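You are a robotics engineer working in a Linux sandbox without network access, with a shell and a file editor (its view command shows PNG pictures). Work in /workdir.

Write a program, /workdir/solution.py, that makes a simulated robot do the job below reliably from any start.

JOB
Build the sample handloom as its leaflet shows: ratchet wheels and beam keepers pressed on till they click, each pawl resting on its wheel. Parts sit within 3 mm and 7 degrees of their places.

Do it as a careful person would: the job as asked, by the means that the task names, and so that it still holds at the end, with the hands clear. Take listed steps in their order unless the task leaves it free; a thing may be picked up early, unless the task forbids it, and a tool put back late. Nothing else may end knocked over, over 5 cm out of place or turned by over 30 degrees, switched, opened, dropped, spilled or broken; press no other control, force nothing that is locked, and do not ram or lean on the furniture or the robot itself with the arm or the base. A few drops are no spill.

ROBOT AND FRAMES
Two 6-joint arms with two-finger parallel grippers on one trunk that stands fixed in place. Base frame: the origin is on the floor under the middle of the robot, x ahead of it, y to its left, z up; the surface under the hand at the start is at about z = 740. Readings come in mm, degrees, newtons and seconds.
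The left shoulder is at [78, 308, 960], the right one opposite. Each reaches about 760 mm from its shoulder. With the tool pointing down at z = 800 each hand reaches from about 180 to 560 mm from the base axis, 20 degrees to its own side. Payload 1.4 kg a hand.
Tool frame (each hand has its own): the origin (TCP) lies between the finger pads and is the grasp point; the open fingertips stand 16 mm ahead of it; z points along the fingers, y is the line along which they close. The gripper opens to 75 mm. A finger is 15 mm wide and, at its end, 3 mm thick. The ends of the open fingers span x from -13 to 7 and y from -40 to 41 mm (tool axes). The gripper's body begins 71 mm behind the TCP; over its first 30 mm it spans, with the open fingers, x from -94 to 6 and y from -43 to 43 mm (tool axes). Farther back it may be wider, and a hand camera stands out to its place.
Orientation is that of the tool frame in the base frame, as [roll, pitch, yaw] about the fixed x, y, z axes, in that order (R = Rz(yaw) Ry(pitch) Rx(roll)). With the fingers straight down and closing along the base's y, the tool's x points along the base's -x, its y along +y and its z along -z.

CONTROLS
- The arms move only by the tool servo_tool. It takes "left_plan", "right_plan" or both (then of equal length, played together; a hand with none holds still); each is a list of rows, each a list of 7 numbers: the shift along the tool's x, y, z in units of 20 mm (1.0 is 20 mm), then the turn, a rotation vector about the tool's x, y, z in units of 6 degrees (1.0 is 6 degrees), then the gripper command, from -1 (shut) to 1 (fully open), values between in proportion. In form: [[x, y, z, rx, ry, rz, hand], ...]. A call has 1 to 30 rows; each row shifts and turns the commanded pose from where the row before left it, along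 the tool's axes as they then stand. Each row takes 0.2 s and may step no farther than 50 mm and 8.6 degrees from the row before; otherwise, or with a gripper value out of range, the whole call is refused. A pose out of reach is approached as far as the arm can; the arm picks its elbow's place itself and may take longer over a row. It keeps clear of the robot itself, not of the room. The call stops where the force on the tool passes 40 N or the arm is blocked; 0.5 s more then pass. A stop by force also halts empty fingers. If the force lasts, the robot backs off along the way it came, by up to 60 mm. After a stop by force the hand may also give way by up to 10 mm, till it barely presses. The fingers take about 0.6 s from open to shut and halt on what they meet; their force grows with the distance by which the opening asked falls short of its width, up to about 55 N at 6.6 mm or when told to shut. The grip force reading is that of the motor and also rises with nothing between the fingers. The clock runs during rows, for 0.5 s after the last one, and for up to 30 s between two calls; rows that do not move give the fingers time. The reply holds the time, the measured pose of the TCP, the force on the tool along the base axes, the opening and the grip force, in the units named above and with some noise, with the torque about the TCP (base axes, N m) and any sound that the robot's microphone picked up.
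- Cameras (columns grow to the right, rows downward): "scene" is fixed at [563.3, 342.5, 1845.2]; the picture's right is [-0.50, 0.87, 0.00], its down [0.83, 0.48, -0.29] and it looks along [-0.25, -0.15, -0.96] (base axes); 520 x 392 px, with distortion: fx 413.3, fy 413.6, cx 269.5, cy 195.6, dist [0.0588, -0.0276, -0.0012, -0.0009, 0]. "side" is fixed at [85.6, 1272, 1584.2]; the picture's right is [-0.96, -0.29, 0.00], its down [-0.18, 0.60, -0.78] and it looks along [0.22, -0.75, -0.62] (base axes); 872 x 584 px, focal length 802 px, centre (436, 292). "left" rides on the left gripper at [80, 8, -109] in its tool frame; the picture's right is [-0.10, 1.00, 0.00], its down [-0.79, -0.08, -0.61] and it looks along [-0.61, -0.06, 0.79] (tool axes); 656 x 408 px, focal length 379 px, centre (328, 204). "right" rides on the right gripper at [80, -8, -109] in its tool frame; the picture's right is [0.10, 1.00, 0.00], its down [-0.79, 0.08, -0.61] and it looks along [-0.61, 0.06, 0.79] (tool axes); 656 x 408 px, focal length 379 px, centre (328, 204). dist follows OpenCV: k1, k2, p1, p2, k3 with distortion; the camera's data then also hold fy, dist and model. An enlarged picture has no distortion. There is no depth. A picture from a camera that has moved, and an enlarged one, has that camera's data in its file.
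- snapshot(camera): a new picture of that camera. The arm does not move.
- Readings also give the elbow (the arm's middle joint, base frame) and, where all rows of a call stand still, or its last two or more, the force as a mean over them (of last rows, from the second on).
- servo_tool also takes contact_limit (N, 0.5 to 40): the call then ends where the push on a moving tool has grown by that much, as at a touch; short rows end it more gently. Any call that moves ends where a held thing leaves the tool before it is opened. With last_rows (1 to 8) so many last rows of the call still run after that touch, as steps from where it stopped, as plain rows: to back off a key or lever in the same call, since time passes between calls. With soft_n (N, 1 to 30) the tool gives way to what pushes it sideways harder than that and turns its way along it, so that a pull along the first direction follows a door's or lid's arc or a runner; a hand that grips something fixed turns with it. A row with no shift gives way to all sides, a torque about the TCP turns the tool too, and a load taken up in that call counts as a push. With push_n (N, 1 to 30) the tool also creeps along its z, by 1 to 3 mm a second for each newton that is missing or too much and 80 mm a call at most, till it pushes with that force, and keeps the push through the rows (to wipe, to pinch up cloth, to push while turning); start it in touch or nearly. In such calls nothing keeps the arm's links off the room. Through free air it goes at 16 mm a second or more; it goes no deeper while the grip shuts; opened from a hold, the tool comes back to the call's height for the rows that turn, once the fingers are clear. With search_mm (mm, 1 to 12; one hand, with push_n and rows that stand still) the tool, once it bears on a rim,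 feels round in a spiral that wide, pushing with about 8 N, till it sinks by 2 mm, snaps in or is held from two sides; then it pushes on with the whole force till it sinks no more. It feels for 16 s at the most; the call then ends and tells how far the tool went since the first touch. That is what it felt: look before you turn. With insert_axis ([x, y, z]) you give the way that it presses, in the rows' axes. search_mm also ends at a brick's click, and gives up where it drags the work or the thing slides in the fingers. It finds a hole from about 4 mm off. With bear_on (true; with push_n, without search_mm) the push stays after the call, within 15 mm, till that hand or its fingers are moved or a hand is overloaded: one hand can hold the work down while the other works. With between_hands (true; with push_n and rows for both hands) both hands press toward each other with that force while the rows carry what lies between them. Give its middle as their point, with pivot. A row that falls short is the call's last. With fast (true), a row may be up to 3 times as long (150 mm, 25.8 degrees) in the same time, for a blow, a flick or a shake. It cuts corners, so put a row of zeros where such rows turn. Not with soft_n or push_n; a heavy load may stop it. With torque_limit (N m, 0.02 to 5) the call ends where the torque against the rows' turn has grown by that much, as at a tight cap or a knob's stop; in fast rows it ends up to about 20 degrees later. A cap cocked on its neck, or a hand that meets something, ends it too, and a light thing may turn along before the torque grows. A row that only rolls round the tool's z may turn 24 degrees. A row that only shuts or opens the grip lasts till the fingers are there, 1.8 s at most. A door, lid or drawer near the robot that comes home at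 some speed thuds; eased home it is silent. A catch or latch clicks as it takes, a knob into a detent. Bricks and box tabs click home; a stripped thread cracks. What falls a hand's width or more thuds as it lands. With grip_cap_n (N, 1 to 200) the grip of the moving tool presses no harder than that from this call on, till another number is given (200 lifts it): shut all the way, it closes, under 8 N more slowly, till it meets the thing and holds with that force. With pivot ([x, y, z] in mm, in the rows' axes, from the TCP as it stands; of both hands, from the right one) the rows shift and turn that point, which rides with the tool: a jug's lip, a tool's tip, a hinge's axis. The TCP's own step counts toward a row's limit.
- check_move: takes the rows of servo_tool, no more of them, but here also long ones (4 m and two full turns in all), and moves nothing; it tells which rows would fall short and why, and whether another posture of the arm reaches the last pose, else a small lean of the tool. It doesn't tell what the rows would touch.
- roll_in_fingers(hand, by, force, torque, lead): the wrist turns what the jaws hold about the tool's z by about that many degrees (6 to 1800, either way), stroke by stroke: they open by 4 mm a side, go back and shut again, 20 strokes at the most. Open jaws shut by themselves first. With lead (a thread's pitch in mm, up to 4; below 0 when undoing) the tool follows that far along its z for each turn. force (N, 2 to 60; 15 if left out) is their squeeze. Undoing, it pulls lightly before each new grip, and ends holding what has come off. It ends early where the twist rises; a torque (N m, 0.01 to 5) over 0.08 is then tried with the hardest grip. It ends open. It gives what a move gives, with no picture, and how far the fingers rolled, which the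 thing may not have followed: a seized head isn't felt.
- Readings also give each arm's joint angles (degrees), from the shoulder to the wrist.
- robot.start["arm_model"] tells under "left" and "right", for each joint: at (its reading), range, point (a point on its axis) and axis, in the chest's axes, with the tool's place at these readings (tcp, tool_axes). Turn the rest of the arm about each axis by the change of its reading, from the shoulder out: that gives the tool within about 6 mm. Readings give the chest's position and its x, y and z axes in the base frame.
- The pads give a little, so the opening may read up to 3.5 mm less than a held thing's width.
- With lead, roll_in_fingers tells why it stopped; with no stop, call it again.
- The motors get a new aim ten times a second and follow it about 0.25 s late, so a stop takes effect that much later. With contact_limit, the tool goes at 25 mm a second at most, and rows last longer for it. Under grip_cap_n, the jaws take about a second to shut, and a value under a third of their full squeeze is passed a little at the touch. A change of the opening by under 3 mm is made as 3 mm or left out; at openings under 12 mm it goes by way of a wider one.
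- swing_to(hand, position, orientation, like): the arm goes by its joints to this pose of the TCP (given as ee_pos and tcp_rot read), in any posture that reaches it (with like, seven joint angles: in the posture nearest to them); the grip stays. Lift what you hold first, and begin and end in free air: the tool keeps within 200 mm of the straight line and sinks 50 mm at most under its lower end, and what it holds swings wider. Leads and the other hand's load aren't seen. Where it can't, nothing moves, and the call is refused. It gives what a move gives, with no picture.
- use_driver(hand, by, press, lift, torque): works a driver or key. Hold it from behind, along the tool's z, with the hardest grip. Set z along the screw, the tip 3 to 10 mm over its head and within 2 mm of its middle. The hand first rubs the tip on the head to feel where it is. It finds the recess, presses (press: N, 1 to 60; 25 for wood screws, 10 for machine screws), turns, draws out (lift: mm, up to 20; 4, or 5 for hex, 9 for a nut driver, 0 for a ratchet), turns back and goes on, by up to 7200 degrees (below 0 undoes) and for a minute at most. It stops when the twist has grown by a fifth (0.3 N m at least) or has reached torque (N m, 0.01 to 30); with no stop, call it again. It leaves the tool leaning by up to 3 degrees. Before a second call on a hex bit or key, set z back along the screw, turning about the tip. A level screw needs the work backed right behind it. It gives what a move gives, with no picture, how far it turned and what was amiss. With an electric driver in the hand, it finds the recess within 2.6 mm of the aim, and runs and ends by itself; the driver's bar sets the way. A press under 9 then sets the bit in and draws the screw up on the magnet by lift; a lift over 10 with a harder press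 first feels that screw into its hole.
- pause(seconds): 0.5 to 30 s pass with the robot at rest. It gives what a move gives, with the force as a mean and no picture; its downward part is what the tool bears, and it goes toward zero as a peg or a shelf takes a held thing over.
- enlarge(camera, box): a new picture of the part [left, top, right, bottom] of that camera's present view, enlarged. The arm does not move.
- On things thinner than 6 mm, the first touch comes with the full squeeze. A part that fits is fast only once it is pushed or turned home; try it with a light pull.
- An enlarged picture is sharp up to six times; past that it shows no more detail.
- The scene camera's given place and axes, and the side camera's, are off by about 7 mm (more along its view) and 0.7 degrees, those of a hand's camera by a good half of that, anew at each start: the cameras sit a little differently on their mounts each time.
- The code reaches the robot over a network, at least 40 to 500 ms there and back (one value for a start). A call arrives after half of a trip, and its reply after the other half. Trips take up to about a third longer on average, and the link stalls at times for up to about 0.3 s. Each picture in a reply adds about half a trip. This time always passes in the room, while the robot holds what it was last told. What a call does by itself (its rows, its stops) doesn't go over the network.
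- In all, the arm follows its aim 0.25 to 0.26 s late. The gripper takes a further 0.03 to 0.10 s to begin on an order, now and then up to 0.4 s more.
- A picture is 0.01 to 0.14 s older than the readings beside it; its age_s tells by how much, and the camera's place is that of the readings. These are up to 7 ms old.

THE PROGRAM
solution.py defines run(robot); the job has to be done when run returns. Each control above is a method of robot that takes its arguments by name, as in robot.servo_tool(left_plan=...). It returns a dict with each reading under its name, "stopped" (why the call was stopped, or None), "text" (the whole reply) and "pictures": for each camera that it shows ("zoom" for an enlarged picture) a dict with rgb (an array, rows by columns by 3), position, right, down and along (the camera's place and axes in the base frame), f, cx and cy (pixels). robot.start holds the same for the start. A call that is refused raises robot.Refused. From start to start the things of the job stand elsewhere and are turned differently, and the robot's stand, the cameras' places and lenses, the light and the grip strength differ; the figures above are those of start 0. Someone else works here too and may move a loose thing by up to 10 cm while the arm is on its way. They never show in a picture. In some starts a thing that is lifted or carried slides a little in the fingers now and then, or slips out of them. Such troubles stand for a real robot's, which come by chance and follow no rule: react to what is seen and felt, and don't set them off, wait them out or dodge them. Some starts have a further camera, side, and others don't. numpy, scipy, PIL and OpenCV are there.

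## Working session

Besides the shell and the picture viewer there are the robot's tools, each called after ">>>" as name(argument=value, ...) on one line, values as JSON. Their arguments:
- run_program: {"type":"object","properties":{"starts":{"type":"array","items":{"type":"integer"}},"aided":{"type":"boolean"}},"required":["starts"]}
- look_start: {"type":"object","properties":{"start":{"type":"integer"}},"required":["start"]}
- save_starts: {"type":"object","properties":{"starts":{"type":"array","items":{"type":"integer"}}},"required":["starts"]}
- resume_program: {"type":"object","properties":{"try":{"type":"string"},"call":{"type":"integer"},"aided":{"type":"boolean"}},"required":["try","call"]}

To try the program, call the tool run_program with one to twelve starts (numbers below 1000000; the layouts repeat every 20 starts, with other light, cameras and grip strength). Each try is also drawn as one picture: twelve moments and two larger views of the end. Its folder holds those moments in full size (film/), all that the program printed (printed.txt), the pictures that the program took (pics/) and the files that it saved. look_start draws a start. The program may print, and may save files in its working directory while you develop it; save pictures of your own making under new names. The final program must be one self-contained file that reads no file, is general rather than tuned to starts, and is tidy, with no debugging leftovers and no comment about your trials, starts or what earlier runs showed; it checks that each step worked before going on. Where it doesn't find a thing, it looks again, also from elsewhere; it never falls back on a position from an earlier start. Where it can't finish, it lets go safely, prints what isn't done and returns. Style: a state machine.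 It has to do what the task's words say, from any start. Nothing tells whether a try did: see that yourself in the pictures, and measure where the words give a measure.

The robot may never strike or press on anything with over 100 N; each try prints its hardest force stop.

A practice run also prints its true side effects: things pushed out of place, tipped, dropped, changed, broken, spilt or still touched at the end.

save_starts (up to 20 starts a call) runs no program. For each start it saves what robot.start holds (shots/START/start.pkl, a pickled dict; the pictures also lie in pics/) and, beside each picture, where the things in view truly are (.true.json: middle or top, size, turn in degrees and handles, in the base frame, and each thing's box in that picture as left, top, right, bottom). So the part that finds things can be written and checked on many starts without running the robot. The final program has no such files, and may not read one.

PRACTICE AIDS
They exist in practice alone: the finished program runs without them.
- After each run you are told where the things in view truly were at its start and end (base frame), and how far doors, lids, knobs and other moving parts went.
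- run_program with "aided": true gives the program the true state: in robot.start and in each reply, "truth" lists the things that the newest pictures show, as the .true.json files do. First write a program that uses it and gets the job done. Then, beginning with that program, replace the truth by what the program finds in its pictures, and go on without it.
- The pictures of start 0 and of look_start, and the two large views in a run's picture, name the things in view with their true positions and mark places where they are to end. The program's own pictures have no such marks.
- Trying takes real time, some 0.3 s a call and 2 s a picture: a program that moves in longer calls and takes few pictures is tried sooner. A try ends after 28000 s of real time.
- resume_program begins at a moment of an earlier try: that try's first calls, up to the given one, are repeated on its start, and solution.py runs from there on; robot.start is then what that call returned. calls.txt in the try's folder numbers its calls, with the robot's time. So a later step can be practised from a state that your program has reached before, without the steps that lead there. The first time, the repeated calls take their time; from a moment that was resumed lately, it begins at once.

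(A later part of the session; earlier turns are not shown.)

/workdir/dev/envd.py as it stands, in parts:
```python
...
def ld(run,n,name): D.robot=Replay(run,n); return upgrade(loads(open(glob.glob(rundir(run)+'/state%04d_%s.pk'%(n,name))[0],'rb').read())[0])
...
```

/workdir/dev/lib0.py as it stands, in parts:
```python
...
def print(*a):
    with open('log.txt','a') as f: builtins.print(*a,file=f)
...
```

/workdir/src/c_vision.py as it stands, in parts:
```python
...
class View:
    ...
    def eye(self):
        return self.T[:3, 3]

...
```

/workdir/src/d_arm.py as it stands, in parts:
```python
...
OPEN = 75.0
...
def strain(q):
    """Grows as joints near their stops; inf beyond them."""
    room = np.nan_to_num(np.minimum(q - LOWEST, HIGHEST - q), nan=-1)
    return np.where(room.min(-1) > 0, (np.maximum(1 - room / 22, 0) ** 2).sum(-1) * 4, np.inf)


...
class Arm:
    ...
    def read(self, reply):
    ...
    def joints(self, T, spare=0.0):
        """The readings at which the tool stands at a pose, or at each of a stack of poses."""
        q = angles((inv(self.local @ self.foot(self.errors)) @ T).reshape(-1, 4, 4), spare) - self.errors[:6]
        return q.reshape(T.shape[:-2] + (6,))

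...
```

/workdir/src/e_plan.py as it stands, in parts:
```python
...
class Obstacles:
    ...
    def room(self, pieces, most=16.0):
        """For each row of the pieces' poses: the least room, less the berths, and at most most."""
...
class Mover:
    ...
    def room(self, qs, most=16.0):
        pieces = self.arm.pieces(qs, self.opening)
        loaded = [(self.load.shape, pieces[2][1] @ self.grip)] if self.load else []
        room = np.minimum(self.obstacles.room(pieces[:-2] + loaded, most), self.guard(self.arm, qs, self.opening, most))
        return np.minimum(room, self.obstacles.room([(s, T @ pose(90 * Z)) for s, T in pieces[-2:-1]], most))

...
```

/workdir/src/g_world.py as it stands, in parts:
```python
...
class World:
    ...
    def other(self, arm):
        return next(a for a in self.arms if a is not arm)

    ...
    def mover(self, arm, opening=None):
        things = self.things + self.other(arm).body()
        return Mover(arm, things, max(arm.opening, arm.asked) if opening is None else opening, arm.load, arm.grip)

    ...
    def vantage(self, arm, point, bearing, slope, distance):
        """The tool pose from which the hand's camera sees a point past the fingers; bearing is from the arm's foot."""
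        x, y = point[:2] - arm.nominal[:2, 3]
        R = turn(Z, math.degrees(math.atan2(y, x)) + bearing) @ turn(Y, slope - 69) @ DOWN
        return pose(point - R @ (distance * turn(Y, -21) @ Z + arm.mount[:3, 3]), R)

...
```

```bash
cd /workdir && cat src/f_loom.py
```

```text
# ---------------------------------------------------------------- the loom

U, V = 0, 1


class Fitting:
    """How a kind of part goes home, along way in the base's frame. U and V are the two directions across that way.

    The part leads with a point nose mm ahead of its origin. rims tells with how many mm to go it can land on
    something, and in which directions it is then to be swept. In each direction it comes leaning by slant degrees
    and aside mm from its middle, and its guides may give way by give mm. For the last short mm there is no room
    for the fingers to open, and it may be let go with enough mm to go."""

    def __init__(self, nose, rims, slant, aside, give=(0, 0), way=-Z, short=0.0, enough=2.5, clicks=False):
        self.nose, self.rims, self.way, self.short, self.enough, self.clicks = nose, rims, way, short, enough, clicks
        self.slant, self.aside, self.give = (np.array(pair, float) for pair in (slant, aside, give))
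        self.levels = np.array([max((left for left, axes in rims.items() if axis in axes), default=0) for axis in (U, V)])
        self.entry = max(rims) + 2


FITTINGS = {
    'side': Fitting(0, {14: (V, U), 7: (U,)}, (1, 12), (3, 4), (4, 0)),
    'post': Fitting(0, {17: (V, U)}, (8, 8), (4, 4)),
    'rail': Fitting(-18, {36: (V,), 18: (U,)}, (12, 0), (3.5, 0), (0, 4)),
    'beam': Fitting(0, {41: (V,), 30: (U,)}, (0, 0), (0, 0), (0, 3), enough=12),
    'wheel': Fitting(7, {17: (V,)}, (0, -12), (0, 3), way=Y, short=9, clicks=True),
    'keeper': Fitting(17, {17: (U,), 7: (V,)}, (12, 0), (4, 0), enough=4, clicks=True),
    'pawl': Fitting(5, {16: (V,)}, (0, -12), (0, 3), way=Y, short=7),
    'heddle': Fitting(0, {74: (U,), 67: (U, V)}, (10, 3.5), (3.5, 3), (4, 4)),
    'shuttle': Fitting(5, {8: (U,)}, (8, 0), (4, 0), (2, 4)),
}


# How loosely the parts sit in the loom: sigmas of their shift in mm and their turn in degrees, in the base's axes.
PLAY = {'side': ((0.3, 0.4, 0), (1.5, 0, 0)), 'post': ((0.3, 0.3, 0), (0.8, 0.8, 0)), 'rail': ((0.4, 0.8, 0), 0),
        'beam': ((0.3, 1.8, 0), 0), 'wheel': ((0, 2, 0), (0, 6, 0)), 'keeper': ((0, 1, 0), 0),
        'pawl': ((0, 1.5, 0), (0, 3, 0)), 'heddle': ((1, 1, 0), 0), 'shuttle': ((1, 1, 0), 0)}


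class Place:
    """Where a part belongs, in the base's frame. It is put in at T, from where it settles at home."""

    def __init__(self, kind, home, T=None):
        self.kind, self.home, self.fitting = kind, home, FITTINGS[kind.split()[-1]]
        self.T = home if T is None else T
        self.settling = home @ inv(self.T)
        self.part, self.done, self.fast, self.pressed = None, False, False, False

    def holds(self, T):
        """Tells whether the part, at the pose T in the base's frame, sits here."""
        shape, off = SHAPES[self.kind], inv(self.home) @ T
        return np.linalg.norm(apply(off, shape.middle) - shape.middle) < 3.5 and shape.depth(apply(off, shape.corners)).max() < 5.5


def pawl_place(s):
    """A pawl goes on raised over its wheel, and with its hub ahead, since a finger is in the way of its tip."""
    return Place('pawl', flat(s * 42, -100, 69.5, 90 - 90 * s) @ spun(X, 90) @ spun(Z, -3),
                 flat(s * 42, -99, 69.5, 90 - 93 * s) @ spun(X, 90) @ spun(Z, 5))


def leaflet_steps():
    return [
        [Place('plain side', flat(0, 85, -14)), Place('pinned side', flat(0, -85, -14))],
        [Place('post', flat(0, 64, -17, 180)), Place('post', flat(0, -64, -17))]
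        + mirrored(lambda s: Place('rail', flat(s * 128, 0, 30, 90))),
        [Place('cloth beam', flat(-85, 0, 40.6, 90)), Place('warp beam', flat(85, 0, 40.6, 90))],
        mirrored(lambda s: Place('wheel', pose((s * 85, -100, 40.6)) @ spun(X, 90)))
        + [Place('keeper', flat(s * 85, t * 85, 66)) for t in (-1, 1) for s in (-1, 1)],
        mirrored(pawl_place) + [Place('heddle', flat(0, 0, 23, 90)), Place('shuttle', flat(-35, 0, 88, 90))]]


class Hold:
    """A family of grips: the fingertips at one of the tips, closing along across, and pointing along towards
    after a lean about across. They open by gap a side, and only a hold that fits is used to put a part in."""

    def __init__(self, tips, across, towards, width, leans=range(-60, 61, 10), gap=7.0, fits=True, cost=0.0):
        self.width, self.gap, self.fits = width, gap, fits
        self.tools, self.costs = [], []
        for (rank, tip), lean, y in itertools.product(enumerate(tips), leans, (across, -across)):
            z = turn(across, lean) @ towards
            self.tools.append(pose(tip - TIP[2] * z, np.column_stack([np.cross(y, z), y, z])))
            self.costs.append(cost + 0.3 * rank + (lean / 70) ** 2)


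class Kind:
    """The grips of a kind of part as tool poses in its frame, and the turns that leave it as it was."""

    def __init__(self, name, holds, alike):
        self.shape, self.alike = SHAPES[name], np.array(alike)
        rows = [(T, cost, h.width, h.gap, h.fits) for h in holds for T, cost in zip(h.tools, h.costs)]
        tools, costs, widths, gaps, fits = (np.array(column) for column in zip(*rows))
        alone = Obstacles([Thing(name, self.shape, pose())])
        free = alone.room(hand_pieces(tools, widths + 2 * gaps)) > 1.5
        self.tools = (self.alike[:, None] @ tools[free]).reshape(-1, 4, 4)
        self.costs, self.widths, self.gaps, self.fits = (np.tile(a[free], len(alike)) for a in (costs, widths, gaps, fits))
        self.openings = self.widths + 2 * self.gaps


@functools.cache
def kind_of(name):
    same, half_turn = [pose()], [pose(), spun(Z, 180)]
    if name == 'base':
        return Kind(name, [Hold([(x, 98.25, -10) for x in (0, 50, -50, 100, -100)], Y, -Z, 13.5, (-20, 0, 20), 4.0)], half_turn)
    if name.endswith('side'):
        fallen = mirrored(lambda s: Hold([(x, 3 * s, 73) for x in (-107, 107)], X, s * Y, 30.8, (-20, 0, 20), 3.5, False))
        return Kind(name, [Hold([(0, 0, 77), (12, 0, 77), (-12, 0, 77)], Y, -Z, 12)] + fallen, same)
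    if name.endswith('beam'):
        tips = [(x, 0, -7) for x in (0, 20, -20, 40, -40)]
        return Kind(name, [Hold(tips, Y, -Z, 34 if name == 'cloth beam' else 40, range(-60, 61, 15), gap=5.0)],
                    [spun(X, a) for a in range(0, 360, 20)])
    if name == 'rail':
        return Kind(name, [Hold([(x, 0, 24) for x in (0, 25, -25)], Y, -Z, 10),
                           Hold([(x, 2.5, 22) for x in (55, -55)], Z, Y, 44, (-30, 0, 30), 5.0, False)], half_turn)
    if name == 'post':
        return Kind(name, [Hold([(0, 0, 88), (0, 0, 96)], X, -Z, 24),
                           Hold([(0, 0, 40)], X, -Z, 24, (-90, -70, 70, 90), fits=False),
                           Hold([(0, 0, 30)], Y, -Z, 20, (-90, -70, 70, 90), fits=False)], same)
    if name == 'heddle':
        return Kind(name, [Hold([(x, 0, 72) for x in (0, 25, -25)], Y, -Z, 10)], half_turn)
    if name == 'shuttle':
        return Kind(name, [Hold([(x, 0, -4) for x in (0, 20, -20, 40, -40)], Y, -Z, 27, gap=5.0),
                           Hold([(x, 0, 0) for x in (75, -75)], Z, Y, 10, (-30, 0, 30), fits=False)],
                    half_turn + [T @ spun(X, 180) for T in half_turn])
    if name == 'keeper':
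        wide = range(-90, 91, 15)
        return Kind(name, [Hold([(0, 0, 2.5), (0, 0, 5), (8, 0, 4), (11, 0, 4)], Y, -Z, 15, wide, gap=5.0),
                           Hold([(0, 0, 2.5), (0, 0, 5), (0, 3, 6), (0, -3, 6)], X, -Z, 30, wide, gap=4.0, cost=0.3),
                           Hold([(0, y, -10) for y in (3, -3)], X, -Z, 12, range(90, 271, 30), 5.0, False),
                           Hold([(0, 0, -8)], Y, -Z, 12, range(90, 271, 30), 5.0, False),
                           Hold([(x, y, -2.5) for x in (-3, 0, 3) for y in (-3, 1)], Z, -Y, 29, range(-90, 91, 10), 4.0, False)], half_turn)
    if name == 'wheel':
        return Kind(name, [Hold([(0, 0, -4)], Y, -Z, 44, (-40, -20, 0, 20, 40), gap=5.0, fits=False),
                           Hold([(10, 0, 0)], Z, -X, 14, (0,), gap=4.0)],
                    [spun(Z, a) @ spun(X, b) for a in np.arange(0, 360, 22.5) for b in (0, 180)])
    return Kind(name, [Hold([(0, 0, -2.5)], Y, -Z, 18, (-40, -20, 0, 20, 40), gap=5.0, fits=False),
                       Hold([(34, -3, 0)], Z, -Y, 10, gap=4.0)], [pose(), spun(X, 180)])


def upright(up):
    return Rotation.align_vectors([Z], [unit(up)])[0].as_matrix()


def lying(shape, R):
    return pose(-(shape.corners @ R[2]).min() * Z, R)


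def rests_of(name):
    """The poses in which a part can lie on the level z = 0; in the first it is safe to put it down."""
    ups = {'post': (Z, X, -X, Y, -Y), 'keeper': (Z, Y, -Z, (0.88, 0, 0.47)), 'rail': (Z, Y), 'heddle': (Z, Y),
           'plain side': (Z, Y, -Y), 'pinned side': (Z, -Y, (0, 0.97, 0.23)), 'pawl': (Z, (-0.08, 1, 0))}.get(name, [Z])
    return [lying(SHAPES[name], upright(up)) for up in ups]


def attitudes(name, tilted):
    """The ways in which a part may lie turned: at rest on a level, or leaning on something as well."""
    shape, rests = SHAPES[name], [T[:3, :3] for T in rests_of(name)]
    if tilted:
        ups = [turn(Z, 137.5 * k) @ turn(Y, math.degrees(math.acos(1 - (k + 0.5) / 20))) @ Z for k in range(40)]
        rests += [upright(up / np.maximum(shape.high - shape.low, 40) ** 0.75) for up in ups]
    return np.vstack([turns(Z, np.arange(0, 360, np.clip(400 / shape.reach, 4, 12))) @ R for R in rests])


class Leg:
    """One hand's share in moving a part: its grip, the part's pose at the end, and what happens there."""

    PLACE, PASS, PUT_DOWN, PUT_BACK = 'place', 'pass', 'put down', 'put back'

    def __init__(self, arm, tool, width, gap, fits, end=None, ending=None):
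        self.arm, self.tool, self.width, self.gap, self.fits = arm, tool, width, gap, fits
        self.opening, self.end, self.ending = width + 2 * gap, end, ending

    def until(self, end, ending):
        return Leg(self.arm, self.tool, self.width, self.gap, self.fits, end, ending)


class Planner:
    """Finds the legs that take a part to its place: directly, from hand to hand, or by way of a put-down."""

    BACK, LIFT, STAND_OFF = 45.0, 45.0, 20.0
    PASSING, RESTING, FREEING = 5.0, 7.0, 50.0

    def __init__(self, arms, things, part, place, base, leeway=0.0, whim=0):
        """The fingers may brush things by leeway mm. After setbacks, a whim above 0 makes it try other grips."""
        self.arms, self.part, self.kind, self.leeway = arms, part, kind_of(part.name), leeway
        self.costs = self.kind.costs + np.random.default_rng(whim).uniform(0, min(whim, 3), len(self.kind.costs))
        self.things = [t for t in things if t is not part]
        way, short = base[:3, :3] @ place.fitting.way, place.fitting.short
        self.goals = base @ place.T @ self.kind.alike
        self.short, self.out = -way * short, -way * (place.fitting.entry + self.STAND_OFF - short)
        fits, count = self.kind.fits, len(self.kind.tools)
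        self.last_costs = {arm: np.full(count, np.inf) for arm in arms}
        self.last_ends = {arm: np.zeros((count, 4, 4)) for arm in arms}
        for arm in arms:
            self.last_costs[arm][fits], self.last_ends[arm][fits] = self.placing(
                arm, self.kind.tools[fits], self.kind.openings[fits])

    def lifting(self, arm, tools, openings, most=150):
        return working(arm, self.things, tools, openings, self.LIFT * Z, self.leeway, most)

    def picking(self, arm, T, costs=0.0):
        """For each grip, the cost of picking the part up from the pose T, on top of the given costs."""
        costs, kind = costs + self.costs, self.kind
        ks = np.isfinite(costs)
        costs[ks] += self.lifting(arm, T @ kind.tools[ks], kind.openings[ks], 300)
        return costs

    def placing(self, arm, tools, openings):
        """For each of some grips: the cost of putting the part in with it, and the part's pose then."""
        every = (shifted(self.goals, self.short) @ tools[:, None]).reshape(-1, 4, 4)
        _, first, back = np.unique((every.reshape(-1, 16) @ np.sqrt(np.arange(16))).round(4), True, True)
        cost = working(arm, self.things, every[first], np.repeat(openings, len(self.goals))[first], self.out, self.leeway)
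        cost = cost[back].reshape(len(tools), -1)
        return cost.min(1), self.goals[cost.argmin(1)]

    def leg(self, arm, k):
        kind = self.kind
        return Leg(arm, kind.tools[k], kind.widths[k], kind.gaps[k], kind.fits[k], self.last_ends[arm][k], Leg.PLACE)

    def plan(self, held=None):
        """The cost and the legs, beginning with the leg held if the part is in a hand already."""
        if held:
            cost, end = self.placing(held.arm, held.tool[None], np.array([held.opening]))
            firsts, plans = [(0.0, held)], [(cost[0] if held.fits else np.inf, [held.until(end[0], Leg.PLACE)])]
        else:
            firsts, plans = [], []
            for arm in self.arms:
                costs = self.picking(arm, self.part.T)
                firsts += [(costs[k], self.leg(arm, k)) for k in np.argsort(costs)[:25] if np.isfinite(costs[k])]
                costs = costs + self.last_costs[arm]
                plans.append((costs.min(), [self.leg(arm, costs.argmin())]))
        placeable = any(np.isfinite(costs).any() for costs in self.last_costs.values())
        for planning in (self.passing, self.resting, self.freeing) if placeable else ():
            plans += planning(firsts, min(cost for cost, _ in plans))
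        cost, legs = min(plans, key=lambda plan: plan[0])
        return cost, legs if np.isfinite(cost) else []

    def passing(self, firsts, limit):
        pairs, plans = [], []
        for cost, leg in firsts:
            taker = next(a for a in self.arms if a is not leg.arm)
            costs = cost + self.PASSING + self.costs + self.last_costs[taker]
            ks = np.argsort(costs)[:min(200, (costs < limit).sum())]
            if len(ks):
                costs = costs[ks] + cramped(self.between_hands(leg, ks) - 1, self.leeway / 2)
                pairs += [(costs[i], leg, self.leg(taker, ks[i])) for i in np.argsort(costs)[:5]]
        for cost, giving, taking in sorted(pairs, key=lambda pair: pair[0])[:40]:
            if cost + 0.5 < limit:
                effort, end = self.meeting(giving, taking)
                plans.append((cost + effort, [giving.until(end, Leg.PASS), taking]))
                limit = min(limit, cost + effort)
        return plans

    def between_hands(self, leg, ks):
        """The room between the hand of a leg and hands with the grips ks, either of them open."""
        kind, rooms = self.kind, []
        for mine, theirs in ((leg.width, kind.openings), (leg.opening, kind.widths)):
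            hand = [Thing('hand', shape, T[0]) for shape, T in hand_pieces(leg.tool[None], mine)]
            rooms.append(Obstacles(hand).room(hand_pieces(kind.tools[ks], theirs[ks]), 8.0))
        return np.minimum(*rooms)

    def meeting(self, giving, taking):
        """The cost of the best pose at which to pass the part on, and that pose."""
        poses = meeting_poses()
        qs = [[leg.arm.joints(poses @ leg.tool @ pose(-back * Z)) for back in (0, self.BACK)] for leg in (giving, taking)]
        cost = sum(strain(q) + (q[:, 3:] ** 2).sum(1) / 12000 for pair in qs for q in pair) / 2
        for k in np.argsort(cost)[:min(8, np.isfinite(cost).sum())]:
            giver, taker = giving.arm.body(qs[0][0][k], giving.opening), taking.arm.pieces(qs[1][0][k], taking.opening)
            rooms = [Obstacles(giver).room(taker[4:]), Obstacles(giver[4:]).room(taker[:4]),
                     Mover(giving.arm, self.things, giving.opening, self.part, inv(giving.tool)).room([qs[0][0][k]]),
                     Mover(taking.arm, self.things, taking.opening).room([qs[1][0][k]])]
            if min(rooms) > 12:
                return cost[k], poses[k]
        return np.inf, None

    def spots(self, rest, count):
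        """Poses in which the part can be left on a tray or on the base, lying as it does in the pose rest."""
        rng, shape = np.random.default_rng(0), self.kind.shape
        floors = [t.T @ pose(rng.uniform(t.shape.low, t.shape.high) * (1, 1, 0) + FLOORS[t.name] * Z)
                  for t in self.things if t.name in FLOORS for _ in range(count)]
        spots = np.array([T @ spun(Z, rng.uniform(0, 360)) @ rest @ self.kind.alike[rng.integers(len(self.kind.alike))]
                          for T in floors])
        under = apply(spots, shape.corners[np.argsort(shape.corners[:, 0])[::1 + len(shape.corners) // 16]])
        under[:, :, 2] = under[:, :, 2].min(1, keepdims=True) - 3
        borne = [t.shape.depth(apply(inv(t.T), under.reshape(-1, 3))) < 0 for t in self.things if t.name in FLOORS]
        free = Obstacles(self.things).room([(shape, shifted(spots, 8 * Z))], 8.0) > 7.5
        return spots[free & np.any(borne, 0).reshape(len(spots), -1).all(1)]

    def resting(self, firsts, limit):
        if not firsts or limit < self.RESTING + 2:
            return []
        spots, plans = self.spots(rests_of(self.part.name)[0], 500), []
        if not len(spots):
            return []

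        def rough(arm, tools, costs):
            at = (spots[:, None] @ tools).reshape(-1, 4, 4)
            return (strain(arm.joints(at)) + 2.5 * (1 + at[:, 2, 2])).reshape(len(spots), -1).T + costs[:, None]
        lasts = {arm: np.argsort(costs + self.costs)[:60] for arm, costs in self.last_costs.items()}
        putting = np.vstack([rough(leg.arm, leg.tool[None], np.array([cost])) for cost, leg in firsts])
        taking = np.vstack([rough(arm, self.kind.tools[ks], self.last_costs[arm][ks]) for arm, ks in lasts.items()])
        total = putting.min(0) + taking.min(0)
        for k in np.argsort(total)[:min(10, np.isfinite(total).sum())]:
            options = [firsts[i] for i in np.argsort(putting[:, k])[:3]]
            costs = [cost + self.lifting(leg.arm, (spots[k] @ leg.tool)[None], np.array([leg.opening]))[0] for cost, leg in options]
            cost = min(costs) + min(self.picking(arm, spots[k], self.last_costs[arm]).min() for arm in self.arms)
            plans.append((cost + self.RESTING, [options[np.argmin(costs)][1].until(spots[k], Leg.PUT_DOWN)]))
        return plans

    def freeing(self, firsts, limit):
        """As a last resort the part is only put down where there are more ways to take it."""
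        plans = []
        for rest in rests_of(self.part.name) if np.isinf(limit) else []:
            spots = self.spots(rest, 200)
            for cost, leg in sorted(firsts, key=lambda first: first[0])[:3]:
                costs = cost + self.lifting(leg.arm, spots @ leg.tool, np.full(len(spots), leg.opening))
                for k in np.argsort(costs)[:min(3, np.isfinite(costs).sum())]:
                    ways = sum(np.isfinite(self.picking(arm, spots[k])).sum() for arm in self.arms)
                    plans.append((self.FREEING + costs[k] + 200 / (ways + 1), [leg.until(spots[k], Leg.PUT_DOWN)]))
            if plans:
                break
        return plans


def working(arm, things, tools, openings, away, leeway=0.0, most=150):
    """What it costs to work at each of some tool poses, to come along the fingers and to leave by away."""
    qs = [arm.joints(T) for T in (tools, tools @ pose(-Planner.BACK * Z), shifted(tools, away))]
    cost = sum(strain(q) for q in qs) / 3 + 2.5 * (1 + tools[:, 2, 2])
    rows = np.argsort(cost)[:min(most, np.isfinite(cost).sum())]
    total = np.full(len(cost), np.inf)
    if len(rows):
        room = Mover(arm, things, np.tile(openings[rows], 3)).room(np.vstack([q[rows] for q in qs]), 8.0)
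        total[rows] = cost[rows] + cramped(room.reshape(3, -1).min(0), leeway)
    return total


def cramped(room, leeway=0.0):
    """What it costs to work with so little room. At a price, up to leeway mm of the least room may be lacking."""
    lack = np.maximum(0.8 - room, 0)
    return np.where(lack <= leeway, 4 / (room + lack) - 0.5 + 14 * lack / max(leeway, 1), np.inf)


@functools.cache
def meeting_poses(count=5000):
    poses = np.tile(np.eye(4), (count, 1, 1))
    poses[:, :3, :3] = Rotation.random(count, 0).as_matrix()
    poses[:, :3, 3] = np.random.default_rng(0).uniform((330, -90, 930), (470, 90, 1020), (count, 3))
    return poses
```

```bash
cd /workdir && cat dev/envd.py dev/fake.py dev/ed.py dev/mk.py; ls runs 2>/dev/null | tail -3; ls | head -50
```

```text
exec(open('/workdir/dev/env.py').read())
STATES=[];STOP=None
exec(compile(open('/workdir/dev/debug.py').read(),'debug','exec'))
def undist(p):
    Km=np.array([[p['f'],0,p['cx']-.5],[0,p.get('fy',p['f']),p['cy']-.5],[0,0,1]])
    q=dict(p); q['rgb']=cv2.undistort(p['rgb'],Km,np.array(p.get('dist',[0]*5)),None,K(p)); return q
def rundir(r): return glob.glob('/workdir/runs/%s*'%r)[0]
class Replay:
    "hands back the recorded pictures from call n on"
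    def __init__(s,run,n=0):
        s.d=rundir(run); s.n=n; s.start={'pictures':{c:loadpic(None,sorted(glob.glob('/workdir/runs/*_start%s/pics/000_%s.png'%(s.d.split('start')[-1],c)))[0]) for c in('scene','left','right')}}
    def _next(s):
        ns=[int(x) for x in open(s.d+'/piclist.txt')]; fs=sorted([f for f in glob.glob(s.d+'/pics/*.png') if not os.path.basename(f).startswith('000_')],key=lambda f:int(os.path.basename(f).split('_')[0]))
        i=[k for k,n in enumerate(ns) if n>s.n][0]; s.n=ns[i]; f=fs[i-len(ns)]
        return {'pictures':{f.split('_')[-1][:-4]:loadpic(None,f)}}
    def snapshot(s,**k): return s._next()
    def enlarge(s,**k): return s._next()
def upgrade(b):
    b.world.__dict__.setdefault('anchors', {t: t.T for t in b.world.holders})
    for p in b.places: p.__dict__.setdefault('fast', p.done); p.__dict__.setdefault('pressed', False)
    return b
def state(run,n):
    D.robot=Replay(run,n); f=sorted(glob.glob(rundir(run)+'/state%04d_*.pk'%n),key=os.path.getmtime)[0]; return upgrade(loads(open(f,'rb').read())[0])
def relook(run,n):
    D.robot=Replay(run,n-1); return loads(open(rundir(run)+'/look%04d.pk'%n,'rb').read())
def calls(run):
    out=[];f=open(rundir(run)+'/calls.pk','rb')
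    try:
        while 1: out.append(pickle.load(f))
    except EOFError: return out
def stream(run,name):
    out=[];f=open(rundir(run)+'/'+name,'rb')
    try:
        while 1: out.append(pickle.load(f))
    except EOFError: return out
def ld(run,n,name): D.robot=Replay(run,n); return upgrade(loads(open(glob.glob(rundir(run)+'/state%04d_%s.pk'%(n,name))[0],'rb').read())[0])
def why(arm,things,tool,opening,away):
    for tag,T in (('at',tool),('back',tool@pose(-45*Z)),('away',shifted(tool,away))):
        q=arm.joints(T); s=''
        if np.isfinite(q).all():
            rs=sorted((Mover(arm,[t],opening).obstacles.room(arm.pieces([q],opening)[:-1])[0],t.name) for t in things)[:2]
            s='%s guard %.1f'%([(round(float(r),1),n) for r,n in rs],Mover.guard(arm,[q],opening)[0])
        print('  ',tag,q,'%.1f'%strain(q),s)
exec(open('/workdir/dev/envd.py').read())
class Fake:
    "perfect kinematics, the same pictures again and again: only good for finding exceptions"
    class Refused(Exception): pass
    def __init__(s,world,run):
        s.w=world; s.start=Replay(run).start; s.truth=None
        s.T={a.name:a.nominal@frames(a.aim[None])[3,0] for a in world.arms}; s.o={a.name:a.opening for a in world.arms}
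    def servo_tool(s,**k):
        for h in s.T:
            for r in k.get(h+'_plan',[]):
                s.T[h]=s.T[h]@pose(np.array(r[:3])*20,rot(np.radians(np.array(r[3:6])*6))); s.o[h]=max((r[6]+1)*37.5,13)
        out={'stopped':None}
        for h,T in s.T.items(): out.update({h+'_ee_pos':T[:3,3],h+'_tcp_rot':Rotation.from_matrix(T[:3,:3]).as_euler('xyz',degrees=True),h+'_opening':s.o[h],h+'_contact_force':[0,0,0]})
        return out
    def snapshot(s,camera): return {'pictures':{camera:s.start['pictures'][camera]}}
    def enlarge(s,camera,box): return {'pictures':{'zoom':s.start['pictures'][camera]}}
def faked(run,n):
    b=state(run,n); f=Fake(b.world,run); b.world.robot=f; D.robot=f
    for a in b.world.arms: a.robot=f
    return b
def sub(f,a,b,n=1):
    f='/workdir/'+f; s=open(f).read(); assert s.count(a)>=1,(f,a); open(f,'w').write(s.replace(a,b) if n==0 else s.replace(a,b,n))
def cut(f,a,b,new):
    f='/workdir/'+f; s=open(f).read(); i=s.index(a); j=s.index(b,i) if b else len(s); open(f,'w').write(s[:i]+new+s[j:])
A,B,C,D,E,F,G,H=['src/'+x+'.py' for x in 'a_geom b_models c_vision d_arm e_plan f_loom g_world h_build'.split()]
# mk.py [final] [resume=RUN:CALL] [stop=expr] [exp=file]
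import sys,glob,re,base64,json,os,cv2
a=dict((x.split('=',1)+[1])[:2] for x in sys.argv[1:])
src='\n\n'.join(open(f).read().strip('\n')+'\n' for f in sorted(glob.glob('/workdir/src/*.py')))
if 'final' not in a:
    b=src[src.index('class Builder'):]
    states=sorted(set(re.findall(r'self\.(\w+)\b(?!\(|\.|\[)',' '.join(re.findall(r'return .*',b))))&set(re.findall(r'def (\w+)\(self\)',b))|{'rise','recover','give_up'}); states=[x for x in states if x not in('held','part','places')]
    head='\nSTATES=%r\nSTOP=%s\nEXPERIMENT=None\nRESUME=None\n'%(states,'lambda s,name:'+a['stop'] if 'stop' in a else None)
    if 'resume' in a:
        run,call=a['resume'].split(':'); d=glob.glob('/workdir/runs/%s*'%run)[0]
        f=sorted(glob.glob(d+'/state%04d_*.pk'%int(call.split('_')[0])),key=os.path.getmtime); f=[x for x in f if '_' not in call or x.endswith(call.split('_',1)[1]+'.pk')][0]
        start=d.split('start')[-1]; cams={}
        for c in('scene','left','right'):
            g=[x for x in sorted(glob.glob('/workdir/runs/*_start%s/pics/000_%s.json'%(start,c)))][0]
            j=json.load(open(g)); j['rgb']=cv2.imread(g[:-4]+'png').shape; cams[c]=j
        head+='RESUME=%r\nCAMS=%r\n'%(base64.b64encode(open(f,'rb').read()),cams); print('resume',os.path.basename(d),os.path.basename(f))
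    src+=head+open('/workdir/dev/debug.py').read()
    if 'exp' in a: src+='\n'+open(a['exp']).read()
compile(src,'s','exec'); open(a.get('out','/workdir/solution.py'),'w').write(src); print(len(src.split('\n')),'lines')
051_start96
051_start98
051_start99
dev
pics
runs
shots
solution.py
src
src_old10
src_old11
src_old12
src_old5
src_old6
src_old7
src_old8
src_old9
start0
v
```

```bash
cd /workdir && cat dev/debug.py; cat dev/sum.sh
```

```text
# ================================================================ DEV ONLY
import pickle, io, os, time, builtins, traceback, base64, zlib
np.set_printoptions(precision=1, suppress=True, linewidth=200)
_SH = dict(SHAPES); _SH.update(F0=FINGERS[0], F1=FINGERS[1], PALM=PALM, HAND=HAND, L0=LINKS[0], L1=LINKS[1], L2=LINKS[2], TRUNK=TRUNK, SHO=SHOULDERS)
_ID = {id(v): k for k, v in _SH.items()}
class D: n = 0; robot = None; t0 = time.time(); k = 0; builder = None; clock = 0; live = False; pic = 0
def log(*a):
    if not D.live: return builtins.print(*a)
    with open('log.txt', 'a') as f: builtins.print(D.n, *a, file=f)
class _P(pickle.Pickler):
    def persistent_id(s, o):
        if id(o) in _ID: return 'S' + _ID[id(o)]
        if isinstance(o, Spy): return 'robot'
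        if isinstance(o, type) and globals().get(o.__name__) is o: return 'C' + o.__name__
class _U(pickle.Unpickler):
    def persistent_load(s, k): return D.robot if k == 'robot' else _SH[k[1:]] if k[0] == 'S' else globals()[k[1:]]
View.screens = []
def dumps(o):
    b = io.BytesIO(); _P(b, 2).dump(o); return zlib.compress(b.getvalue())
def loads(b): return _U(io.BytesIO(zlib.decompress(b))).load()
def _slim(r): return {k: v for k, v in r.items() if k not in ('pictures', 'arm_model', 'truth')}
class Spy:
    def __init__(s, r): s.r = r; s.start = r.start; s.Refused = r.Refused; s.truth = r.start.get('truth')
    def __getattr__(s, name):
        f = getattr(s.r, name)
        def call(**kw):
            D.n += 1
            r = f(**kw)
            if r.get('truth'): s.truth = r['truth']
            if r.get('pictures'): D.pic = D.n; open('piclist.txt', 'a').write('%d\n' % D.n)
            D.clock = r.get('clock', D.clock)
            t = r.get('text', '')
            if r.get('stopped'): log('   STOPPED', r['stopped'])
            odd = [l for l in t.split('\n') if not l.startswith(('left_', 'right_', 'chest', 'left j', 'right j', 'clock'))]
            odd = [l for l in odd if not l.startswith(('stops so far', 'stopped in'))]
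            if odd and name == 'servo_tool': log('   TEXT', odd, {k: v for k, v in r.items() if not k.startswith(('left', 'right', 'chest', 'clock', 'text', 'pictures', 'truth'))})
            with open('calls.pk', 'ab') as o: pickle.dump((D.n, name, kw, _slim(r)), o)
            return r
        return call
_read = Arm.read
def _read2(s, r): _read(s, _slim(r))
Arm.read = _read2
def overlay(fit, view, gamma=.7):
    im = np.ascontiguousarray((255 * (view.rgb[:, :, ::-1] / 255) ** gamma).astype(np.uint8))
    for m in fit.marks:
        if m.view is view:
            for p, t in zip(m.pixels, m.trust): cv2.circle(im, tuple(int(round(c * 16)) for c in p), 14, (0, 255, 0) if t > .55 else (0, 0, 255), -1, cv2.LINE_AA, 4)
    return im
_fit = Fit.__init__
def _fit2(s, views, things, scene, freedoms, *a, **k):
    before = {t: t.T for t in list(things) + list(views)}; t0 = time.time()
    _fit(s, views, things, scene, freedoms, *a, **k)
    D.fit = s
    if getattr(D, 'quiet', False): return
    def mv(t):
        p = apply(before[t], t.shape.middle) if isinstance(t, Thing) else before[t][:3, 3]
        d = untwist(t.T @ inv(before[t]), p); return '%s %.1f' % (d[:3], np.degrees(np.linalg.norm(d[3:])))
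    D.k += 1; own = [f.members[0] for f in freedoms if len(f.members) == 1 and f.basis.shape[1] == 6]
    log('   fit', D.k, 'W' if len(a) > 1 and a[:2] == (64, 160) else '', 'sc %.0f' % s.score, 'cam', mv(views[0]), '|', ' | '.join('%s %.2f/%d %s' % (t.name, s.support[t], s.count[t], mv(t) if i < 2 or t in own else '') for i, t in enumerate([t for t in things if s.count[t] or t in own])), '%.1fs' % (time.time() - t0))
    if D.live:
        for i, v in enumerate(views[::-1][:3 if len(views) < 4 and D.n > 33 else 1]): cv2.imwrite('f%04d_%d.jpg' % (D.k, D.pic - i), overlay(s, v), [1, 80])
    D.fit = s
Fit.__init__ = _fit2
_play = Arm.play
def _play2(s, qs, **k):
    ok = _play(s, qs, **k)
    if D.live:
        with open('joints.pk', 'ab') as o: pickle.dump((D.n, s.name, np.array(qs), s.q, s.force, k), o)
    return ok
Arm.play = _play2
_look = World.look
def _look2(s, *a, **k):
    if D.live: open('look%04d.pk' % (D.n + 1), 'wb').write(dumps((s, a, k)))
    return _look(s, *a, **k)
World.look = _look2
def _wrap(name):
    f = getattr(Builder, name)
    def state(s, *a, **k):
        if D.live:
            open('state%04d_%s.pk' % (D.n, name), 'wb').write(dumps((s, name, D.n, D.k)))
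            log('==', name, getattr(getattr(s, 'place', None), 'kind', ''), 'clock %.0f real %.0f' % (D.clock, time.time() - D.t0))
            if STOP and STOP(s, name): raise KeyboardInterrupt
        try: return f(s, *a, **k)
        except Setback as e: log('   SETBACK', e); raise
        except (ValueError, D.robot.Refused if hasattr(D.robot, 'Refused') else ValueError) as e: log('   SETBACK ERROR', traceback.format_exc()); raise
        finally:
            if name == 'check' and s.part in s.world.built:
                w = s.world; log('   placed', *('%.1f' % v for v in apart(s.part.T, w.base.T @ w.built[s.part])))
                log('   play', ' '.join('%s%s' % (t.name[:4], (inv(w.base.T) @ t.T)[:3, 3] - T[:3, 3]) for t, T in w.built.items() if D.fit.count.get(t, 0) > 30))
    state.__name__ = name
    setattr(Builder, name, state)
import re as _re, inspect as _in
for _n in STATES: _wrap(_n)
def run(robot):
    D.robot = Spy(robot); D.live = True; D.t0 = time.time()
    try:
        if RESUME:
            b, name, D.n, D.k = loads(base64.b64decode(RESUME))
            D.robot.start = dict(robot.start, pictures={c: dict(p, rgb=np.zeros(p['rgb'], np.uint8)) for c, p in CAMS.items()})
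            for old, new in zip(sum(b.steps, []), sum(leaflet_steps(), [])): old.fitting, old.T, old.home, old.settling = new.fitting, new.T, new.home, new.settling
            for p in b.places:
                if p.done and p.kind == 'pawl': b.world.built[p.part] = min(p.home @ kind_of('pawl').alike, key=lambda T: apart(T, b.world.built[p.part])[1])
            for a in b.world.arms: a.__dict__.setdefault('squeeze', 200); a.__dict__.setdefault('width', a.opening)
            b.world.__dict__.setdefault('anchors', {t: t.T for t in b.world.holders})
            for p in b.places: p.__dict__.setdefault('fast', p.done); p.__dict__.setdefault('pressed', False)
            for k, v in dict(setbacks=0, misses=[], rested=None, inspections=0, hauls=0).items(): b.__dict__.setdefault(k, v)
            if 'holding' not in b.__dict__:
                b.holding = next((l for l in [*b.legs, b.giving] if l and l.arm.load), None)
                if name not in ('insert', 'release'): b.insertion = None
            if getattr(b, 'insertion', None) and b.place: b.insertion.fitting = b.place.fitting
        else:
            b, name = Builder(D.robot), 'rise'
        D.builder = b
        if EXPERIMENT: EXPERIMENT(b, name)
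        else: b.run(getattr(b, name))
    except KeyboardInterrupt: log('stopped on purpose')
    except Exception: log(traceback.format_exc()); builtins.print(traceback.format_exc()[-100:])
    log('END clock %.0f real %.0f' % (D.clock, time.time() - D.t0))
def true_of(name,near):
    ts=[t for t in (D.robot.truth or []) if name in t['name']]
    return min(ts,key=lambda t:np.linalg.norm(np.array(t['centre'])-near)) if ts else None
def show(I,tag='',truth=False):
    a=I.arm; R=inv(I.frame)@a.tool@a.grip@inv(I.seated)@I.frame; t=''
    if truth:
        a.robot.snapshot(camera=a.name); t=true_of(a.load.name.split()[-1],a.load.T[:3,3]); t=t and (t['centre'],t['foot_top_z'],t['yaw'],t['tilt'])
    log(tag,'at',I.where(),'tilt',np.degrees(rotvec(R)),'F',a.force@I.frame[:3,:3],t)
def extra(a): return [l for l in a.reply['text'].split('\n') if not l.startswith(('left_','right_','chest','left j','right j'))]

def _trace(name, cls=Insertion):
    f = getattr(cls, name)
    def g(s, *a, **k):
        r = f(s, *a, **k)
        if name == 'lead': show(s, '      L')
        elif name == 'bear': show(s, '      B%.0f%s' % (a[0], np.array(a[1]) if len(a) > 1 else ''))
        elif name == 'measure': show(s, '    measure shift %s' % s.shift)
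        elif name == 'hover': show(s, '    hover %s' % s.signs)
        elif name == 'attempt': log('    ATTEMPT', s.part.name, r)
        return r
    setattr(cls, name, g)
for _n in ('lead', 'bear', 'hover', 'measure', 'attempt'): _trace(_n)
_trace('attempt', Threading)
_cb = Press.bear
def _cb2(s, f):
    _cb(s, f); a = s.arm
    log('      C%d' % f, 'tip', s.where() - s.foothold, 'open', a.opening, 'F', a.force @ s.world.base.T[:3, :3], 'off %.0f %.1f' % apart(a.tool, a.aimed), a.clicked)
Press.bear = _cb2

def _tr(cls, name, fmt):
    f = getattr(cls, name)
    def g(s, *a, **k):
        r = f(s, *a, **k)
        if name == 'guesses': r = list(r)
        log('   ' + name.upper(), fmt(s, r, *a)); return r
    setattr(cls, name, g)
_tr(Search, 'guesses', lambda s, r, v, c: (c, ['%.2f %s' % (x, T[:3, 3]) for x, T in sorted(r, key=lambda g: -g[0])[:1]]))
_tr(Search, 'examine', lambda s, r, g: ('%.2f' % r[0], 'from', g[:3, 3], 'to', r[1][:3, 3], 'up', r[1][2, :3].round(2).tolist()))
_tr(Builder, 'effort', lambda s, r, T: '%s %.0f %.1f' % (T[:2, 3], heading(T), r))
_tr(Planner, 'plan', lambda s, r, *a: '%s %.1f %s' % (s.part.name, r[0], [(l.arm.name, l.ending) for l in r[1]]))

_ident = Search.identify
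def _ident2(s, views, guess):
    live, D.live, quiet = D.live, False, getattr(D, 'quiet', False)
    if live:
        pack = [(dict(v.__dict__, rgb=None), cv2.imencode('.png', v.rgb.round().astype(np.uint8))[1]) for v in views]
        open('ident%04d.pk' % D.n, 'wb').write(dumps((s, pack, guess, D.robot.truth)))
    D.quiet = True; t0 = time.time()
    try:
        r = _ident(s, views, guess); keep = s.part.T; s.polish(views, r[1]); s.part.T = keep
    finally: D.live, D.quiet = live, quiet
    if live:
        log('   ident %.0fs' % (time.time() - t0), [(int((m.trust > .55).sum()), len(m.trust)) for m in D.fit.marks])
        cv2.imwrite('z_id%04d.jpg' % D.n, np.hstack([cv2.resize(overlay(D.fit, v), (int(300 * v.size[0] / v.size[1]), 300)) for v in views]), [1, 80])
    return r
Search.identify = _ident2
#!/bin/bash
for d in /workdir/runs/$1_start*; do echo "-- ${d##*start}: $(grep -E 'ATTEMPT|placed|SETB|STOPP|Error' $d/log.txt | sed -E 's/ +/ /g; s/ATTEMPT //; s/(\.[0-9])[0-9]+/\1/g; s/ True/+/; s/ False/-/; s/^[0-9]+ placed/=/; s/ (side|beam)//' | cut -c1-90 | tr '\n' ';' | sed 's/;=/=/g' | cut -c1-${2:-700})"; done
```

```bash
cd /workdir && cat > dev/t.py <<'E'
exec(open('/workdir/dev/envd.py').read())
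b=ld('051_start87',251,'search'); w=b.world
for pt in ([208,490,790],[180,-53,775],[150,300,770],[130,560,760],[200,0,770],[180,-400,770]):
    pt=np.array(pt,float)
    for arm in w.arms:
        o=w.other(arm); o.q=o.aim=o.parked
        arm.local=np.eye(4)
        out=[]
        for br,sl,ds in (((-100,101,20),(35,45,55,68),(250,320,400,480,560,640)),((-180,180,20),(35,45,55,68,80,90),(200,250,320,400,480,560,640))):
            stands=list(itertools.product(range(*br),sl,ds))
            qs=arm.joints(np.array([w.vantage(arm,pt,*s) for s in stands])); st=strain(qs)
            k=np.flatnonzero(st<2); r=w.mover(arm,OPEN).room(qs[k],24.) if len(k) else np.array([])
            k2=np.flatnonzero(st<5); r2=w.mover(arm,OPEN).room(qs[k2],24.) if len(k2) else np.array([])
            out.append((len(k),int((r>23).sum()),int((r2>12).sum())))
        print(pt,arm.name,out,[stands[i] for i in k2[r2>12]][:6])
E
python3 dev/t.py
```

```text
[208. 490. 790.] left [(69, 0, 61), (180, 8, 145)] [(-140, 90, 250), (-140, 90, 320), (-140, 90, 400), (-120, 68, 250), (-120, 80, 250), (-120, 80, 320)]
[208. 490. 790.] right [(3, 0, 1), (3, 0, 1)] [(0, 35, 640)]
[180. -53. 775.] left [(99, 1, 63), (186, 1, 92)] [(-120, 68, 250), (-120, 80, 250), (-120, 80, 320), (-100, 35, 200), (-100, 45, 250), (-100, 55, 250)]
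[180. -53. 775.] right [(79, 0, 31), (182, 0, 58)] [(-140, 90, 320), (-140, 90, 400), (-120, 68, 320), (-120, 80, 320), (-120, 90, 320), (-100, 68, 320)]
[150. 300. 770.] left [(20, 0, 0), (107, 0, 10)] [(-60, 90, 320), (-40, 90, 320), (-20, 80, 320), (-20, 90, 320), (0, 80, 320), (0, 90, 320)]
[150. 300. 770.] right [(36, 0, 14), (41, 0, 14)] [(0, 35, 400), (0, 35, 640), (0, 45, 480), (0, 45, 560), (20, 35, 320), (20, 35, 400)]
[130. 560. 760.] left [(84, 8, 80), (198, 57, 180)] [(-140, 90, 320), (-140, 90, 400), (-120, 68, 250), (-120, 80, 250), (-120, 80, 320), (-120, 80, 400)]
[130. 560. 760.] right [(1, 0, 0), (1, 0, 0)] []
[200.   0. 770.] left [(97, 0, 61), (196, 7, 105)] [(-120, 68, 250), (-120, 80, 320), (-120, 80, 400), (-100, 45, 200), (-100, 45, 250), (-100, 55, 250)]
[200.   0. 770.] right [(89, 0, 51), (179, 5, 84)] [(-140, 90, 320), (-140, 90, 400), (-120, 68, 320), (-120, 80, 320), (-120, 90, 200), (-120, 90, 250)]
[ 180. -400.  770.] left [(13, 0, 7), (13, 0, 7)] [(-20, 35, 400), (-20, 35, 480), (-20, 35, 560), (-20, 35, 640), (0, 35, 480), (0, 35, 560)]
[ 180. -400.  770.] right [(57, 0, 11), (163, 0, 37)] [(-100, 68, 320), (-100, 80, 320), (-100, 90, 320), (-80, 55, 320), (-80, 68, 320), (-80, 80, 320)]
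```

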